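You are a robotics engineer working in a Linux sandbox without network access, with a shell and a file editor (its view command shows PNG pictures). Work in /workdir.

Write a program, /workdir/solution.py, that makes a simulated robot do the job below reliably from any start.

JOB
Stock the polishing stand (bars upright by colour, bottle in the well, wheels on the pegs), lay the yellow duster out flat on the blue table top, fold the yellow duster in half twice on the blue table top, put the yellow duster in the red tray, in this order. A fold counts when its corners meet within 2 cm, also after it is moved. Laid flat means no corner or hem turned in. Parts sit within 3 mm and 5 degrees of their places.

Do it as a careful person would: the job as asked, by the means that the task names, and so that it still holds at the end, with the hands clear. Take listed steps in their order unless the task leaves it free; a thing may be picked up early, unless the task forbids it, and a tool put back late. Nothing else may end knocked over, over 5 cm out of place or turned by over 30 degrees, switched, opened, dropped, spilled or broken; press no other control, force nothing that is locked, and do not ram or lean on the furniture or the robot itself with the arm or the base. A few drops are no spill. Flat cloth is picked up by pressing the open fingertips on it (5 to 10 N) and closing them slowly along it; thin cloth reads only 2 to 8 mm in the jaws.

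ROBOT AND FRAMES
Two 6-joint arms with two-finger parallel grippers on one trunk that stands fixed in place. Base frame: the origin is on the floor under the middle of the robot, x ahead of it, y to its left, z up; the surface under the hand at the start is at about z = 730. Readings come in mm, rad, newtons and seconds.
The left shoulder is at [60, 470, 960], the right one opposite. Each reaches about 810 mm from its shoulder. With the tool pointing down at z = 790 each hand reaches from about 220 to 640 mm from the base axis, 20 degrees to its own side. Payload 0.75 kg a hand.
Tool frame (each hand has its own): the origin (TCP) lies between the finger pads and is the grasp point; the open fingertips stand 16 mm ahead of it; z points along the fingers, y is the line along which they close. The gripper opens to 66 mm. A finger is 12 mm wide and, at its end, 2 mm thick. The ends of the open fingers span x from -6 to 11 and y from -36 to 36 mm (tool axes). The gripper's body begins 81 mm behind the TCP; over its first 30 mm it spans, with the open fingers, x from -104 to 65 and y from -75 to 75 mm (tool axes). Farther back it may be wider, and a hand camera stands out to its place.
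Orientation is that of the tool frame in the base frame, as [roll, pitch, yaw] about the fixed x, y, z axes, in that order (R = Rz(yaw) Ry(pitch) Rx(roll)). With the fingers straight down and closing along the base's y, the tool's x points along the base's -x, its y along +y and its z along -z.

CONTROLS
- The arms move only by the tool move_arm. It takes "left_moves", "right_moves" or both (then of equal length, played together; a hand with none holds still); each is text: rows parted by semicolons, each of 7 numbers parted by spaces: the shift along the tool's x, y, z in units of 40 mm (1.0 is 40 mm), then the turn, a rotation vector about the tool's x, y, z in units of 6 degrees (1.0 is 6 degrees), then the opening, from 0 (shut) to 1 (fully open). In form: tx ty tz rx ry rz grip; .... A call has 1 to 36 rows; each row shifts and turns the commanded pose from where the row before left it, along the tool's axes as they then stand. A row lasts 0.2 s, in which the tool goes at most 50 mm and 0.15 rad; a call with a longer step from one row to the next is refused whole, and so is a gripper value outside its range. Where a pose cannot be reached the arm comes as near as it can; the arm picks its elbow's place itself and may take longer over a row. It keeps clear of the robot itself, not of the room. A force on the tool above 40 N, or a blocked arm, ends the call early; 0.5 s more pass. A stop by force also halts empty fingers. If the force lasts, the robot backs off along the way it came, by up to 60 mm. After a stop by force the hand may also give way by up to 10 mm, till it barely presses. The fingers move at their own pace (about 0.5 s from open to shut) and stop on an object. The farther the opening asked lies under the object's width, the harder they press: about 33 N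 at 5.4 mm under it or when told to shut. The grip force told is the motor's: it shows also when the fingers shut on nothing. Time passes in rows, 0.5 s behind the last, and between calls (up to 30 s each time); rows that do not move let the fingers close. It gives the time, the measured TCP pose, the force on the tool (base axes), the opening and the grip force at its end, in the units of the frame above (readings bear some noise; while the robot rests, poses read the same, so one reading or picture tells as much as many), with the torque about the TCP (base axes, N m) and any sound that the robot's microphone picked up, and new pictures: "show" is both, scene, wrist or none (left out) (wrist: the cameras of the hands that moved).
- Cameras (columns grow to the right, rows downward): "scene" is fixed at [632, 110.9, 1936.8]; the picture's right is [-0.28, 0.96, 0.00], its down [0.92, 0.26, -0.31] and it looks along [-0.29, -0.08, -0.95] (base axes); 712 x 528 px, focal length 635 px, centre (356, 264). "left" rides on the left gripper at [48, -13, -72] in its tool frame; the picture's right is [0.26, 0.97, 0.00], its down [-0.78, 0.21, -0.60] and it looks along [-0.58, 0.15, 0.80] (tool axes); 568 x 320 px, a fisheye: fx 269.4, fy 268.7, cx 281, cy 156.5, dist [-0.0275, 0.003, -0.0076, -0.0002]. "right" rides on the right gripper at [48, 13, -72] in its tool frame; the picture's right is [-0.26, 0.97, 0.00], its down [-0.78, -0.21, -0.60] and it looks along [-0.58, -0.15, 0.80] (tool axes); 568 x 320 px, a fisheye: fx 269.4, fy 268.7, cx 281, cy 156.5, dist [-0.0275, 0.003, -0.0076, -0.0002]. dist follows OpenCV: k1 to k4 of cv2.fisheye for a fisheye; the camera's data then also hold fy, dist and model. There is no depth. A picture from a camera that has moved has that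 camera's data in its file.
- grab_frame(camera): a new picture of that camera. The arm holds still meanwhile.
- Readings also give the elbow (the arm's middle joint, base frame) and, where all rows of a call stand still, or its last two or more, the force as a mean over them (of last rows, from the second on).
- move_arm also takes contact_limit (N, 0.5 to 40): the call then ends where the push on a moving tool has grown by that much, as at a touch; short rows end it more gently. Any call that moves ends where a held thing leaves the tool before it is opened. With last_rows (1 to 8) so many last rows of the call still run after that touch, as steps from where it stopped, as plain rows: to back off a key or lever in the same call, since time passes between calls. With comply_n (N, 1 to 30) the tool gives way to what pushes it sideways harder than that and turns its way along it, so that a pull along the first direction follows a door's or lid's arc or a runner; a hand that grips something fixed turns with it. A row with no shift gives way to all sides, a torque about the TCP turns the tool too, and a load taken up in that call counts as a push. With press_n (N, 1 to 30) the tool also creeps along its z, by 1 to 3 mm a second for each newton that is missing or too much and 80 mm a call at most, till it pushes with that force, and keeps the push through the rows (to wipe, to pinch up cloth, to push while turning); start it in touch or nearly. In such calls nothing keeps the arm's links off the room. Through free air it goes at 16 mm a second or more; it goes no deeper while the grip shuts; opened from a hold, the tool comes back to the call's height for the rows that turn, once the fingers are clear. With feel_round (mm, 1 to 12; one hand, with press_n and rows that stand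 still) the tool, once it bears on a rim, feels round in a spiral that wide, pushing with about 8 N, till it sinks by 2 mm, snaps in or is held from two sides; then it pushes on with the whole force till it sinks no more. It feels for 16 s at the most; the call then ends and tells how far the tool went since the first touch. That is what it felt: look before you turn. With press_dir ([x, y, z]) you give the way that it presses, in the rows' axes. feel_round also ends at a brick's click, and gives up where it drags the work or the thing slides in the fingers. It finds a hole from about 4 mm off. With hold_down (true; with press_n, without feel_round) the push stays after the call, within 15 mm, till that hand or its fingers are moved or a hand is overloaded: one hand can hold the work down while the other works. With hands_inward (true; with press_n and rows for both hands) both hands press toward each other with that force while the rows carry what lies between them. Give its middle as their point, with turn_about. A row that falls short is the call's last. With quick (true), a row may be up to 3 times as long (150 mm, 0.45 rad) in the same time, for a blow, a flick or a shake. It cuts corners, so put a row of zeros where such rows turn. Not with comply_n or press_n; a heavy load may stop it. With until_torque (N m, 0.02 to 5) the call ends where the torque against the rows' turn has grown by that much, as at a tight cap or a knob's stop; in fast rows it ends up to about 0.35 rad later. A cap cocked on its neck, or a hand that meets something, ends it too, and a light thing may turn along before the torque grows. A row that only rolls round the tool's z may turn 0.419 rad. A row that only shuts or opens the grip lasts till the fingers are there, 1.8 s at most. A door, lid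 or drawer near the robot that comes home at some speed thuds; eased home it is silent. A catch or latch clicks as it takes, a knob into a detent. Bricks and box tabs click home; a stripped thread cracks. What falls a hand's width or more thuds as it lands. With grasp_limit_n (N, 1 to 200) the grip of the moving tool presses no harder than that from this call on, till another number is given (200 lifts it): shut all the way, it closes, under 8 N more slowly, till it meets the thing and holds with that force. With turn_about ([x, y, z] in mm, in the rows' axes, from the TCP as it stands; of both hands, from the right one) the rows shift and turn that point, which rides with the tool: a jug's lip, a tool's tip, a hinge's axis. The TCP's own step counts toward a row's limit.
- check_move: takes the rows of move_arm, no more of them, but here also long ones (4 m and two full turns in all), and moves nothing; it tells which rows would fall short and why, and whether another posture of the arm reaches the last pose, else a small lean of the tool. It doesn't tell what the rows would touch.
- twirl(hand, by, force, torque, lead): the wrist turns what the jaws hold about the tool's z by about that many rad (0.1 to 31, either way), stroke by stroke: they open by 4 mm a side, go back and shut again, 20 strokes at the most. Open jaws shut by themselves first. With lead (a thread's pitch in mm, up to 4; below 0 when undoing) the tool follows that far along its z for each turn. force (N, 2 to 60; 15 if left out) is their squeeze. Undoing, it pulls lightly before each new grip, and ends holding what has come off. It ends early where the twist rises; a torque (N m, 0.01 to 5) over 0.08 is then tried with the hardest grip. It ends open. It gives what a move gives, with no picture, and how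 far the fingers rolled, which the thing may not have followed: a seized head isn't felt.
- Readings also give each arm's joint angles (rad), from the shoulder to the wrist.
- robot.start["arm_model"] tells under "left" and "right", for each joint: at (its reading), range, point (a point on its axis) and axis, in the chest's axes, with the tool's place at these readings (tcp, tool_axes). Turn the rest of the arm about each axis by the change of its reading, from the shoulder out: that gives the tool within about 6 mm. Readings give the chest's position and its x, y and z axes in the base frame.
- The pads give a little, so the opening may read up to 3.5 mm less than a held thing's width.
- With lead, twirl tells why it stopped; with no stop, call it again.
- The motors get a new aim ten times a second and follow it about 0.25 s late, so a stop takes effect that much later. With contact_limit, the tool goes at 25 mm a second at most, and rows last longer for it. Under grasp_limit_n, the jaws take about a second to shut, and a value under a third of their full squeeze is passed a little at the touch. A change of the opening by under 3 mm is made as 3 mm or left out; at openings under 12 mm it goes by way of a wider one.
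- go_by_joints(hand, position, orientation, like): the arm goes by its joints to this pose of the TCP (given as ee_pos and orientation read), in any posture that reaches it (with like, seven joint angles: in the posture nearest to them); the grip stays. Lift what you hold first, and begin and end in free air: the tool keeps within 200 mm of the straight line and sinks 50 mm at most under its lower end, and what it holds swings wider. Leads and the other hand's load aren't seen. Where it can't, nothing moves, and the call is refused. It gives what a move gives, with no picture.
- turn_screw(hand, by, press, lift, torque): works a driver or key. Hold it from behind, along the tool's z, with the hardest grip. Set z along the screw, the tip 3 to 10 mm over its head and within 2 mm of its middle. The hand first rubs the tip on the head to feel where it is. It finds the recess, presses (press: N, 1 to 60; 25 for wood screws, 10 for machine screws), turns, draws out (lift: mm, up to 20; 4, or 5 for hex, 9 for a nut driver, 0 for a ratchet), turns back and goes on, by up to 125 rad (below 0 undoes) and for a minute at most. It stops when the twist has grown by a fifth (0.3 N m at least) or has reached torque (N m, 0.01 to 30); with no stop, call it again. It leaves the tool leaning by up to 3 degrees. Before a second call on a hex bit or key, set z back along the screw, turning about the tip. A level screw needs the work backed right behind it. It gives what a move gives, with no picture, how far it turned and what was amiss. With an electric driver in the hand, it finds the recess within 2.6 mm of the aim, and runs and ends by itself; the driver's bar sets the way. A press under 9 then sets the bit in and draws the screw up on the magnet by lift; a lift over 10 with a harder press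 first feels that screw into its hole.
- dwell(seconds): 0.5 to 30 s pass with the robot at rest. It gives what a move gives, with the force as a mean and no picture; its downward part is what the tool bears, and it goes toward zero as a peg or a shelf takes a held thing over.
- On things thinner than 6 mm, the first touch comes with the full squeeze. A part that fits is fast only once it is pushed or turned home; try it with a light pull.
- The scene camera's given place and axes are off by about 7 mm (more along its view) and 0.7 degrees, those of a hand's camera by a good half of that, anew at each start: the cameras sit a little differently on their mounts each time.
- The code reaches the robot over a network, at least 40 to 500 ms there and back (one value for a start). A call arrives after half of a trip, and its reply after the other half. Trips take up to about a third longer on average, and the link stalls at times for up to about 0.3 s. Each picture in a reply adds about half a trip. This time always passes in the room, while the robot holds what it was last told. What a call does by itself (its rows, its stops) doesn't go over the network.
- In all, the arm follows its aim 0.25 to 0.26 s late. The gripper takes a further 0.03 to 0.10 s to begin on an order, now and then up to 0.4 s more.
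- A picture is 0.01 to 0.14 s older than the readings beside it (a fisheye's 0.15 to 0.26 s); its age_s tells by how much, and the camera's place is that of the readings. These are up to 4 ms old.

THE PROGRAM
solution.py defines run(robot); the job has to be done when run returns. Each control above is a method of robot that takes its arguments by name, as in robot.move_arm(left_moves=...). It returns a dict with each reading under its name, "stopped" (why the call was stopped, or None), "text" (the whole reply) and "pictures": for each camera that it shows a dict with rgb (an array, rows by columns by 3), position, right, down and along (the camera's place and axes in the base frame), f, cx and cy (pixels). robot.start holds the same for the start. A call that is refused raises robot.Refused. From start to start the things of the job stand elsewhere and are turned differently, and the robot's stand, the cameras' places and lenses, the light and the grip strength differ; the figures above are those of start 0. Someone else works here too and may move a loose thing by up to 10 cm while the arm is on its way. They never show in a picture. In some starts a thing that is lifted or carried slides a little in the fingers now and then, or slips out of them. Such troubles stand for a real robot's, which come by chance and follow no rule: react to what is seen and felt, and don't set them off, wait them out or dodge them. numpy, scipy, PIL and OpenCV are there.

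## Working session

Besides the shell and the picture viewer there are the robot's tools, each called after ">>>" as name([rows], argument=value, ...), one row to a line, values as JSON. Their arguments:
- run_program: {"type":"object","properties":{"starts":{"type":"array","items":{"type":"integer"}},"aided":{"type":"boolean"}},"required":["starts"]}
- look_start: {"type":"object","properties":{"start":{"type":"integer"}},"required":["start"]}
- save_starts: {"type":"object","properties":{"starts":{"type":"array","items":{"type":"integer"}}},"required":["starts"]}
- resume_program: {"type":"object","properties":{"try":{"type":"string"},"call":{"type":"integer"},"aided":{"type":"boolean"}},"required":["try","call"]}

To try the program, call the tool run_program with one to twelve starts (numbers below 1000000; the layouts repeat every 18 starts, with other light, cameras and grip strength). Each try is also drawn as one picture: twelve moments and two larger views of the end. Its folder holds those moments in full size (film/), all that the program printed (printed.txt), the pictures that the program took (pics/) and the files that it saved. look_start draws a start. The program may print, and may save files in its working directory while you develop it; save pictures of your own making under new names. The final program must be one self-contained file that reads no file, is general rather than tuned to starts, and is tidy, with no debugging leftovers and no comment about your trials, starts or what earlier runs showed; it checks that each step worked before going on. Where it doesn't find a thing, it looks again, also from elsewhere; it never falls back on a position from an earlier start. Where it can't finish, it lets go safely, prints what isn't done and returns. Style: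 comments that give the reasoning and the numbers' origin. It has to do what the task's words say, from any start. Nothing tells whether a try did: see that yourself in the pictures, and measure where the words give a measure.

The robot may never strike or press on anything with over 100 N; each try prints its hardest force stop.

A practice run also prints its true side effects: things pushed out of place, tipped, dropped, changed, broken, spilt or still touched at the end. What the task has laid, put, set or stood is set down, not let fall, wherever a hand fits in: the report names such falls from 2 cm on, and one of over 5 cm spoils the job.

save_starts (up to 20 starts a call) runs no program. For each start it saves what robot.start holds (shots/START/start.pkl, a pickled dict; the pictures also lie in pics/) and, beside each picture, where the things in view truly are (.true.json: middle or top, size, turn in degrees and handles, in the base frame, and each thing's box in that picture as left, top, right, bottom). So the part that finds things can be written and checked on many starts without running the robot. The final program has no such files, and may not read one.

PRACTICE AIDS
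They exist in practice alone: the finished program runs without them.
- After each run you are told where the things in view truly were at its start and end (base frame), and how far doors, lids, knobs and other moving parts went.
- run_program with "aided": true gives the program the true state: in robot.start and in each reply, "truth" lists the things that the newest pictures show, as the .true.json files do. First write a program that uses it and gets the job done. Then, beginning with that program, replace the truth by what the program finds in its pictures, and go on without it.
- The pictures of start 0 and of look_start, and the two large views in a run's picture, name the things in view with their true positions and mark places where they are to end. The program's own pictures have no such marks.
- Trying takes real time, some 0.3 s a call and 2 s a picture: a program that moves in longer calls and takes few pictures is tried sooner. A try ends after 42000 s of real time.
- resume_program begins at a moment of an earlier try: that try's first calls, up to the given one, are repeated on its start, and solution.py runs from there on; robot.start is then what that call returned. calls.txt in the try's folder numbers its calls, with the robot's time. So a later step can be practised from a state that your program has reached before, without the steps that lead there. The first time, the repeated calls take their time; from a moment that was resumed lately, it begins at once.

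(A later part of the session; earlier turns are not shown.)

View /workdir/v/a.png

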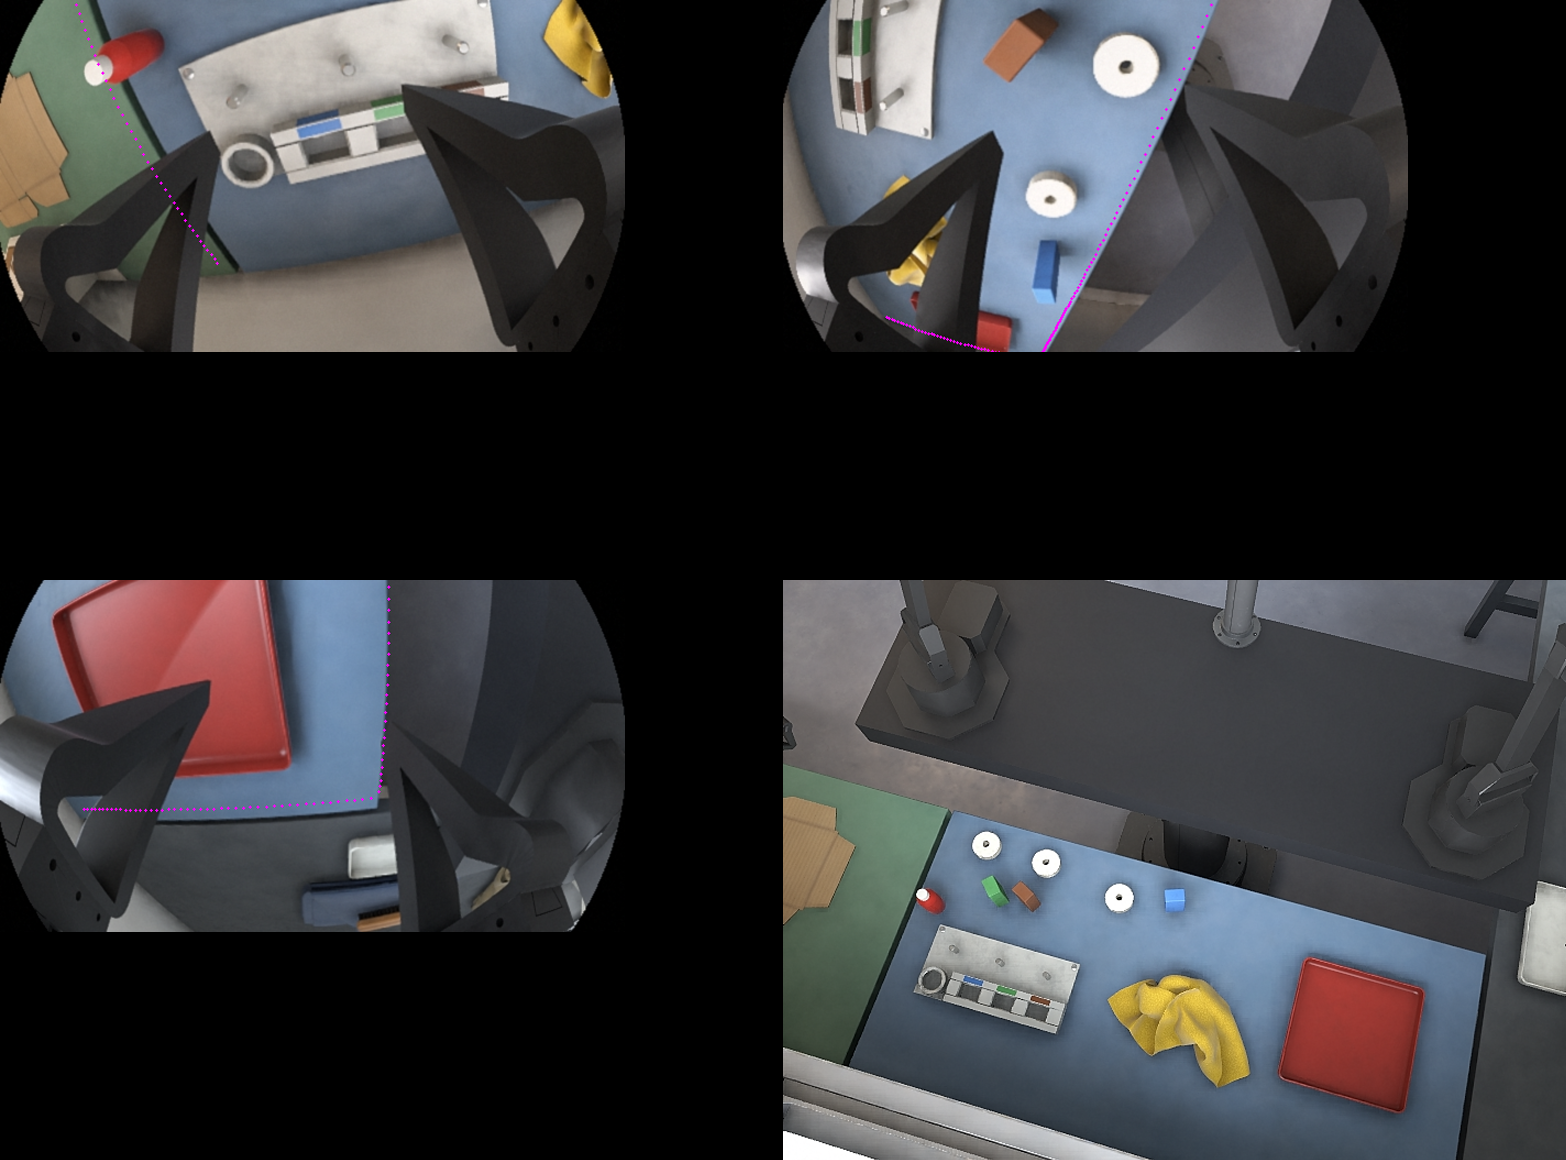

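```bash
cd /workdir && wc -l src/*.py dev/*.py && cat src/00_head.py src/10_arm.py
```

```text
   98 src/00_head.py
  202 src/10_arm.py
  215 src/20_vision.py
  293 src/30_world.py
   32 dev/ba0.py
   28 dev/cam0.py
   29 dev/debug.py
   40 dev/emod.py
   24 dev/fing.py
   24 dev/kin0.py
  814 dev/lib.py
   17 dev/main_cal.py
   16 dev/main_fr.py
   17 dev/off.py
   14 dev/rect.py
   20 dev/rect2.py
   87 dev/sfit.py
   13 dev/t1.py
   23 dev/t2.py
    9 dev/t3.py
    8 dev/t4.py
   15 dev/tri.py
 2038 total
"""Stock the polishing stand, spread the duster, fold it twice and put it in the tray.

Lengths are mm, angles rad, poses in the base frame unless a name says otherwise.
"""
import itertools

import cv2
import numpy as np
from scipy.ndimage import map_coordinates
from scipy.optimize import least_squares
from scipy.spatial.transform import Rotation

TABLE_Z = 730.0
TABLE_HALF = np.array([232.5, 490.0])
PLATFORM_X, PLATFORM_Z = 182.0, 836.0   # front edge and top of the slab that carries the arms
TIP = 16.0                              # the fingertips stand this far ahead of the TCP
FULL_OPEN = 66.0
UP = np.array([0.0, 0.0, 1.0])
DOWN = np.diag([-1.0, 1.0, -1.0])       # fingers down, closing along y, hand camera on the robot's side
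DEG = np.pi / 180


class Failed(Exception):
    """A step could not be done."""


def rot_z(angle):
    c, s = np.cos(angle), np.sin(angle)
    return np.array([[c, -s, 0.0], [s, c, 0.0], [0.0, 0.0, 1.0]])


def rot_y(angle):
    c, s = np.cos(angle), np.sin(angle)
    return np.array([[c, 0.0, s], [0.0, 1.0, 0.0], [-s, 0.0, c]])


def rot(vector):
    return cv2.Rodrigues(np.asarray(vector, float))[0]


def rotvec(matrix):
    return Rotation.from_matrix(matrix).as_rotvec()


def wrap(angle, period=2 * np.pi):
    return (angle + period / 2) % period - period / 2


def unit(vector):
    return vector / (np.linalg.norm(vector, axis=-1, keepdims=True) + 1e-12)


def norm(vector):
    return np.linalg.norm(vector, axis=-1)


def at(xy, height):
    """The point that lies `height` over the table at xy."""
    return np.array([xy[0], xy[1], TABLE_Z + height])


def hand_turn(yaw, lean=0.0):
    """Tool axes with the jaws level: `lean` swings the fingers from straight down toward heading `yaw`."""
    return rot_z(yaw) @ rot_y(-lean) @ DOWN


class Pose:
    """A rigid placement; `a * b` chains two, `a(points)` carries points into the outer frame."""

    def __init__(self, p=(0.0, 0.0, 0.0), R=np.eye(3)):
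        self.p, self.R = np.array(p, float), np.array(R, float)

    def __mul__(self, other):
        return Pose(self(other.p), self.R @ other.R)

    def __call__(self, points):
        return np.asarray(points, float) @ self.R.T + self.p

    def inv(self):
        return Pose(-self.R.T @ self.p, self.R.T)

    def moved(self, shift, turn=(0.0, 0.0, 0.0)):
        """Shifted, and turned about its own origin, along the outer axes."""
        return Pose(self.p + shift, rot(turn) @ self.R)

    def raised(self, height):
        return Pose(self.p + height * UP, self.R)

    def toward(self, other, part):
        return self.moved(part * (other.p - self.p), part * rotvec(other.R @ self.R.T))

    @property
    def yaw(self):
        return np.arctan2(self.R[1, 0], self.R[0, 0])


def on_table(x, y, yaw=0.0):
    return Pose((x, y, TABLE_Z), rot_z(yaw))
# ---------------------------------------------------------------- arms

# Friction leaves each joint this far behind its aim, against the way it last moved
# (half the gap between step responses in the two directions; rad, shoulder to wrist).
PLAY = np.array([3.5, 16.0, 5.0, 1.0, 3.0, 1.5]) * 1e-3
ROW_MM, ROW_RAD = 48.0, 0.145           # just under what a row may do


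class Arm:
    """One arm. Its joint angles are taken in the right arm's sense and always with the elbow up."""

    def __init__(self, name, start):
        self.name = name
        model = start["arm_model"][name]
        points, chest = np.array(model["point"]), np.array([0.0, 0.0, start["chest position"][2]])
        upper = points[3] - points[1]
        self.shoulder = points[1] + chest
        self.upper, self.fore = norm(upper), norm(points[5] - points[3])
        self.hand = norm(np.array(model["tcp"]) - points[5])
        self.crook = np.arctan2(norm(upper[:2]), upper[2]) - model["at"][1]
        ranges = np.delete(np.array(model["range"]), 2, axis=0)
        # Stay off the joints' ends, off the stretched elbow and off the straight wrist.
        self.low = np.maximum(ranges[:, 0] + 0.08, [-9, -9, self.crook + 0.3, -2.0, 0.2, -9])
        self.high = np.minimum(ranges[:, 1] - 0.06, [9, 9, 2.75, 2.0, 9, 9])
        self.offset = np.zeros(6)       # true joint angles less their readings, found by calibration
        self.side = np.zeros(6)         # the way each joint last moved, -1 to 1
        self.slack = np.zeros(3)        # how far the aim lies inside what the hand presses on
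        self.aim_R = DOWN.copy()        # rows are given in the commanded axes; they start straight down
        self.opening = FULL_OPEN
        self.read(start)

    def read(self, reply):
        turn = Rotation.from_euler("xyz", reply[self.name + "_orientation"]).as_matrix()
        self.read_pose = Pose(reply[self.name + "_ee_pos"], turn)
        self.read_q = self.solve(self.read_pose)
        self.width = reply[self.name + "_width"]
        self.force = np.array(reply[self.name + "_contact_force"])

    @property
    def q(self):
        return self.read_q + self.offset

    @property
    def pose(self):
        return self.forward(self.q)

    def joints_at(self, q):
        """Elbow and wrist."""
        heading = rot_z(q[0])
        elbow = self.shoulder + heading @ rot_y(q[1] + self.crook)[:, 2] * self.upper
        return elbow, elbow + heading @ rot_y(q[1] + q[2])[:, 2] * self.fore

    def forward(self, q):
        R = rot_z(q[0]) @ rot_y(q[1] + q[2]) @ rot_z(q[3]) @ rot_y(q[4]) @ rot_z(q[5])
        return Pose(self.joints_at(q)[1] + self.hand * R[:, 2], R)

    def solve(self, pose):
        """Joint angles for a tool pose; beyond its reach the arm comes out stretched."""
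        w = pose.p - self.hand * pose.R[:, 2] - self.shoulder
        cos_bend = (w @ w - self.upper ** 2 - self.fore ** 2) / (2 * self.upper * self.fore)
        bend = np.arccos(np.clip(cos_bend, -1, 1))
        slope = np.arctan2(np.hypot(w[0], w[1]), w[2])
        slope -= np.arctan2(self.fore * np.sin(bend), self.upper + self.fore * np.cos(bend))
        heading = np.arctan2(w[1], w[0])
        M = (rot_z(heading) @ rot_y(slope + bend)).T @ pose.R
        return np.array([heading, slope - self.crook, bend + self.crook, np.arctan2(M[1, 2], M[0, 2]),
                         np.arccos(np.clip(M[2, 2], -1, 1)), np.arctan2(M[2, 1], -M[2, 0])])

    def room(self, pose):
        """How far the joint nearest to its limit stays off it; below zero the pose is out of reach."""
        q = self.solve(pose)
        return min((q - self.low).min(), (self.high - q).min())

    def aims(self, path):
        """Poses to command so that the true hand runs through `path`, friction allowed for."""
        last, side = self.q, self.side.copy()
        poses, sides = [self.forward(self.read_q + PLAY * side).moved(self.slack)], [side]
        for pose in path:
            q = self.solve(pose)
            side = np.clip(side + (q - last) / 1e-3, -1, 1)     # a step of 2 mrad counts as a reversal
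            poses.append(self.forward(q - self.offset + PLAY * side))
            sides.append(side)
            last = q
        return poses, sides

    def swing(self, goal, speed=34.0):
        """A path through free air: the TCP on a straight line, the wrist unwinding as its joints must."""
        here, q0, q1 = self.pose, self.q, self.solve(goal)

        def along(part):
            by_joints = self.forward(q0 + part * (q1 - q0))
            return Pose(here.p + part * (goal.p - here.p), by_joints.R)

        steps = [along(part) for part in np.linspace(0, 1, 9)]
        if min(self.room(pose) for pose in steps[1:-1]) < min(0.0, self.room(here)):
            def along(part):
                return self.forward(q0 + part * (q1 - q0))
            steps = [along(part) for part in np.linspace(0, 1, 9)]
        return [along(part) for part in eased(rows_needed(steps, speed))]


def rows_needed(poses, speed):
    pairs = list(zip(poses, poses[1:]))
    return max(sum(norm(b.p - a.p) for a, b in pairs) / speed,
               sum(norm(rotvec(b.R @ a.R.T)) for a, b in pairs) / 0.11)


def eased(rows):
    """Fractions of a way that takes `rows` rows at full speed, with a soft start and stop."""
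    count = int(np.ceil(rows + (1.5 if rows > 1 else 0.5)))
    index = np.arange(count) + 0.5
    pace = np.minimum(1.0, np.minimum(index, count - index) / 1.5)
    return np.cumsum(pace) / pace.sum()


def line(start, goal, speed=30.0):
    """A straight path, `speed` mm a row at the most."""
    return [start.toward(goal, part) for part in eased(rows_needed([start, goal], speed))]


def through(poses, speed=30.0):
    return [pose for a, b in zip(poses, poses[1:]) for pose in line(a, b, speed)]


class Mover:
    """Plays paths of true tool poses on the robot."""

    def __init__(self, robot):
        self.robot = robot
        self.left, self.right = Arm("left", robot.start), Arm("right", robot.start)
        self.arms = (self.left, self.right)

    def other(self, arm):
        return self.left if arm is self.right else self.right

    def play(self, paths, openings=None, pressing=False, **options):
        """Run {arm: poses}. `openings` gives an arm one width, or one for each pose.

        With `pressing` the path ends against something. Returns why the robot stopped, or None.
        """
        count = max(len(path) for path in paths.values())
        tracks = {}
        for arm, path in paths.items():
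            widths = list(np.atleast_1d((openings or {}).get(arm, arm.opening)))
            widths += widths[-1:] * (count - len(widths))
            tracks[arm] = (*arm.aims(list(path) + [path[-1]] * (count - len(path))), widths)
        rows = {arm: [] for arm in paths}
        for i in range(count):
            pieces = max(max(norm(aims[i + 1].p - aims[i].p) / ROW_MM,
                             norm(rotvec(aims[i + 1].R @ aims[i].R.T)) / ROW_RAD)
                         for aims, _, _ in tracks.values())
            pieces = int(pieces) + 1
            for arm, (aims, sides, widths) in tracks.items():
                step = ((aims[i + 1].p - aims[i].p) / pieces, rotvec(aims[i + 1].R @ aims[i].R.T) / pieces)
                rows[arm] += [(*step, widths[i], sides[i + 1])] * pieces
        stopped = None
        for first in range(0, len(next(iter(rows.values()))), 36):
            stopped = self.send({arm: rows[arm][first:first + 36] for arm in paths}, options)
            if stopped:
                break
        for arm, path in paths.items():
            short = path[-1].p[2] - arm.pose.p[2]
            arm.slack = min(0.0, short) * UP if pressing and not stopped else np.zeros(3)
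        return stopped

    def send(self, rows, options):
        texts, turns = {}, {}
        for arm, steps in rows.items():
            R, lines, turns[arm] = arm.aim_R, [], []
            for shift, turn, width, _ in steps:
                numbers = [*(R.T @ shift / 40), *(R.T @ turn / (6 * DEG)), np.clip(width / FULL_OPEN, 0, 1)]
                lines.append(" ".join("%.5f" % number for number in numbers))
                R = rot(turn) @ R
                turns[arm].append(R)
            texts[arm.name + "_moves"] = ";".join(lines)
        reply = self.robot.move_arm(**texts, **options)
        for arm in self.arms:
            arm.read(reply)
        for arm, steps in rows.items():
            done = -1
            if reply["stopped"]:
                words = reply["stopped"].replace(":", " ").replace(",", " ").split()
                numbers = [int(b) for a, b in zip(words, words[1:]) if a == "row" and b.isdigit()]
                done = min(numbers[0], len(steps)) - 1 if numbers else -1
            arm.aim_R, arm.opening, arm.side = turns[arm][done], steps[done][2], steps[done][3]
            if norm(rotvec(arm.aim_R @ arm.read_pose.R.T)) > 5 * DEG:
                arm.aim_R = arm.read_pose.R     # the robot has taken its aim back to where it stands
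        return reply["stopped"]

    def go(self, arm, *goals, speed=30.0, opening=None, **options):
        """Straight lines through the goals."""
        openings = None if opening is None else {arm: opening}
        return self.play({arm: through([arm.pose, *goals], speed)}, openings, **options)

    def settle(self, goals, within=1.2, tries=3):
        """Correct what friction has left between the hands and their goals."""
        for _ in range(tries):
            off = {arm: [goal] for arm, goal in goals.items()
                   if norm((arm.pose.p - goal.p) * [1, 1, 0.5]) > within}
            if not off:
                return
            self.play(off)
```

```bash
cd /workdir && cat src/20_vision.py
```

```text
# ---------------------------------------------------------------- cameras and edge fitting

class Lens:
    """Maps between a camera's own frame and its pixels (pinhole, or OpenCV's fisheye)."""

    def __init__(self, picture):
        self.focal = np.array([picture["f"], picture.get("fy", picture["f"])])
        self.centre = np.array([picture["cx"], picture["cy"]], float)
        self.dist = picture.get("dist")

    def stretch(self, angle):
        return np.polyval([*self.dist[::-1], 1.0], angle * angle)

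    def pixels(self, X):
        if self.dist is None:
            return X[..., :2] / X[..., 2:] * self.focal + self.centre
        radius = np.hypot(X[..., 0], X[..., 1]) + 1e-9
        angle = np.minimum(np.arctan2(radius, X[..., 2]), 1.4)      # the model turns back beyond 80 degrees
        return X[..., :2] * (angle * self.stretch(angle) / radius)[..., None] * self.focal + self.centre

    def rays(self, pixels):
        m = (np.asarray(pixels, float) - self.centre) / self.focal
        if self.dist is None:
            return unit(np.concatenate([m, np.ones_like(m[..., :1])], -1))
        radius = norm(m) + 1e-9
        angle = radius
        for _ in range(6):
            angle = radius / self.stretch(angle)
        return np.concatenate([m * (np.sin(angle) / radius)[..., None], np.cos(angle)[..., None]], -1)


def given_pose(picture):
    axes = np.array([picture["right"], picture["down"], picture["along"]], float).T
    return Pose(picture["position"], Rotation.from_matrix(axes).as_matrix())


class View:
    """A picture with its camera's pose; `clear` marks the pixels that nothing of the robot covers."""

    def __init__(self, picture, pose):
        self.rgb = np.asarray(picture["rgb"], np.float32)
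        self.lens, self.pose = Lens(picture), pose
        self.clear = np.ones(self.rgb.shape[:2], bool)
        self.blurred = {}
        smooth = cv2.GaussianBlur(self.rgb, (0, 0), 0.7)
        logs = np.log(smooth + 4)
        self.light = smooth.mean(2)
        self.chroma = np.dstack([logs[..., 0] - logs[..., 1], logs[..., 2] - logs[..., 1]])

    def project(self, points, pose=None):
        pose = pose or self.pose
        return self.lens.pixels((np.asarray(points, float) - pose.p) @ pose.R)

    def lift(self, pixels, height):
        """The points `height` over the table that show at these pixels."""
        rays = self.lens.rays(pixels) @ self.pose.R.T
        return self.pose.p + rays * (TABLE_Z + height - self.pose.p[2]) / np.minimum(rays[..., 2:], -1e-3)

    def colours(self, pixels, blur=0.6):
        if blur not in self.blurred:
            self.blurred[blur] = cv2.GaussianBlur(self.rgb, (0, 0), blur)
        where = [pixels[..., 1], pixels[..., 0]]
        return np.stack([map_coordinates(self.blurred[blur][..., k], where, order=1, mode="nearest")
                         for k in range(3)], -1)

    def shows(self, pixels, border=3):
        rows, columns = self.clear.shape
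        x, y = np.rint(pixels[..., 0]).astype(int), np.rint(pixels[..., 1]).astype(int)
        inside = (x >= border) & (x < columns - border) & (y >= border) & (y < rows - border)
        return inside & self.clear[y.clip(0, rows - 1), x.clip(0, columns - 1)]

    def silhouette(self, points):
        """Mask of the convex body that the points span."""
        mask = np.zeros(self.clear.shape, np.uint8)
        pixels = np.clip(self.project(points), -2000, 2000)
        cv2.fillConvexPoly(mask, cv2.convexHull(np.rint(pixels * 8).astype(np.int32)), 1, shift=3)
        return mask > 0

    def cover(self, points, margin=2):
        self.clear = self.clear & ~grown(self.silhouette(points), margin)

    def table_chroma(self, region):
        """The blue top is the commonest bluish thing in a region of the table: take that colour."""
        chroma = self.chroma[region & self.clear]
        bluish = chroma[:, 1] - chroma[:, 0]
        low, high = np.percentile(bluish, (60, 92))
        return np.median(chroma[(bluish >= low) & (bluish <= high)], 0)

    def painted(self, colour):
        """Mask of one colour. Its limits lie between the clusters of log(R/G) and log(B/G), taken
        against the blue top's own, which cancels the light's and the camera's cast."""
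        u, v = (self.chroma - self.reference).transpose(2, 0, 1)
        if colour == "blue":
            mask = (v - u > 0.24) & (u < -0.1)
        elif colour == "green":
            mask = (u < -0.15) & (v < -0.3)
        elif colour == "brown":
            mask = (u > 0.42) & (u < 0.8) & (v < -0.55 * u) & (v > -1.25 * u)
        elif colour == "red":
            mask = (u > 0.65) & (v > -0.55 * u)
        elif colour == "yellow":
            mask = (v < -0.55) & (u > 0.1) & (v < -1.5 * u)
        else:
            mask = (np.hypot(u - 0.19, v + 0.22) < 0.16)        # grey or white
        return mask & (self.light > 22) & self.clear


def grown(mask, pixels):
    """A mask widened by so many pixels, or narrowed if the number is negative."""
    disc = cv2.getStructuringElement(cv2.MORPH_ELLIPSE, (2 * abs(pixels) + 1,) * 2)
    return (cv2.dilate if pixels > 0 else cv2.erode)(mask.astype(np.uint8), disc) > 0


def blobs(mask, least):
    """Connected pieces of a mask with at least so many pixels, largest first."""
    count, labels, stats, _ = cv2.connectedComponentsWithStats(mask.astype(np.uint8))
    order = sorted(range(1, count), key=lambda k: -stats[k, cv2.CC_STAT_AREA])
    return [labels == k for k in order if stats[k, cv2.CC_STAT_AREA] >= least]


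def mask_pixels(mask):
    return np.argwhere(mask)[:, ::-1].astype(float)


# An edge model is an array with one row per sample: point, direction across the edge, direction
# along it, and the mix of R, G, B that rises across it (all zero: any change of colour will do).
RED, GREEN, BLUE, BLUISH, ANY = (1, 0, 0), (0, 1, 0), (0, 0, 1), (-1.5, 0, 1.5), (0, 0, 0)


def edge_line(a, b, across, mix, step=4.0):
    a, b = np.array(a, float), np.array(b, float)
    count = max(2, int(norm(b - a) / step))
    parts = (np.arange(count) + 1.0) / (count + 1)
    return np.c_[a + parts[:, None] * (b - a), np.tile([*across, *unit(b - a), *mix], (count, 1))]


def edge_box(x0, x1, y0, y1, z, mix, inward, step=4.0):
    """A level rectangle whose colour rises inward (1) or outward (-1)."""
    corners = np.array([(x0, y0, z), (x1, y0, z), (x1, y1, z), (x0, y1, z)], float)
    return np.vstack([edge_line(a, b, inward * np.cross(UP, unit(b - a)), mix, step)
                      for a, b in zip(corners, np.roll(corners, -1, 0))])


def ring(radius, z, count=32):
    angles = np.arange(count) * 2 * np.pi / count
    return np.c_[radius * np.cos(angles), radius * np.sin(angles), np.full(count, float(z))]


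def edge_ring(centre, radius, mix, inward, count=32):
    out = ring(1.0, 0.0, count)
    return np.c_[centre + radius * out, -inward * out, np.cross(UP, out), np.tile(mix, (count, 1))]


def edge_pixels(view, seen_from, edges):
    """Pixels and unit normals of the edges for a camera at `seen_from` in the edges' own frame."""
    pixels = view.project(edges[:, :3], seen_from)
    along = unit(view.project(edges[:, :3] + 0.1 * edges[:, 6:9], seen_from) - pixels)
    normals = np.c_[-along[:, 1], along[:, 0]]
    across = view.project(edges[:, :3] + 0.1 * edges[:, 3:6], seen_from) - pixels
    return pixels, normals * np.where(np.sum(normals * across, 1) < 0, -1, 1)[:, None]


class Matches:
    """For each edge sample, the nearest strong edge of the right kind within `reach` pixels."""

    def __init__(self, view, seen_from, edges, reach):
        pixels, normals = edge_pixels(view, seen_from, edges)
        shown = view.shows(pixels)
        edges, pixels, normals = edges[shown], pixels[shown], normals[shown]
        offsets = np.arange(-reach - 1, reach + 1.1, 0.5)
        colours = view.colours(pixels[:, None] + offsets[:, None] * normals[:, None], max(0.6, reach / 6))
        change, offsets = colours[:, 2:] - colours[:, :-2], offsets[1:-1]
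        mixes = edges[:, None, 9:12]
        rise = np.where(mixes.any(-1), np.sum(change * mixes, -1), norm(change) / 1.5)
        peaks = (rise[:, 1:-1] >= rise[:, :-2]) & (rise[:, 1:-1] >= rise[:, 2:])
        best = np.argmax(peaks * rise[:, 1:-1] * np.exp(-0.5 * (offsets[1:-1] / reach) ** 2), 1) + 1
        before, top, after = (rise[np.arange(len(rise)), best + k] for k in (-1, 0, 1))
        found = (top >= before) & (top >= after) & (top > 6 / max(1.0, reach / 5))   # 6 levels a pixel beat the grain
        shift = offsets[best] + 0.25 * (before - after) / np.minimum(before - 2 * top + after, -1e-6)
        self.view, self.sought = view, len(edges)
        self.points, self.normals = edges[found, :3], normals[found]
        self.pixels = (pixels + shift[:, None] * normals)[found]

    def misses(self, seen_from):
        return np.sum((self.view.project(self.points, seen_from) - self.pixels) * self.normals, 1)

    def hits(self, seen_from, within=0.9):
        return int(np.sum(np.abs(self.misses(seen_from)) < within))


def softened(misses, scale):
    """Residuals whose squares follow Cauchy's loss, so that wrong matches count little."""
    return scale * np.sign(misses) * np.sqrt(np.log1p((misses / scale) ** 2))


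def fit_edges(view, edges, seen_from, spread, reaches=(8, 5, 3, 2)):
    """Fit numbers x, each about as large as `spread` says, until the edges lie on the picture's.

    seen_from(x) is the camera's pose in the edges' frame; `edges` may be a function of that pose.
    Returns x, the count of samples that agree and the count that were in view.
    """
    spread = np.asarray(spread, float)
    x, matches = np.zeros(len(spread)), None
    for reach in reaches:
        matches = Matches(view, seen_from(x), edges(seen_from(x)) if callable(edges) else edges, reach)
        x = least_squares(lambda v: np.r_[softened(matches.misses(seen_from(v)), reach / 4), v / spread],
                          x, x_scale=spread, max_nfev=10).x
    return x, matches.hits(seen_from(x)), matches.sought


def edge_score(view, seen_from, edges, blur=2.0):
    """How well signed edges agree with the picture: a broad measure for coarse searches."""
    pixels, normals = edge_pixels(view, seen_from, edges)
    change = view.colours(pixels + 1.5 * blur * normals, blur) - view.colours(pixels - 1.5 * blur * normals, blur)
    return float(np.sum(np.tanh(np.sum(change * edges[:, 9:12], 1) / 40) * view.shows(pixels)))
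```

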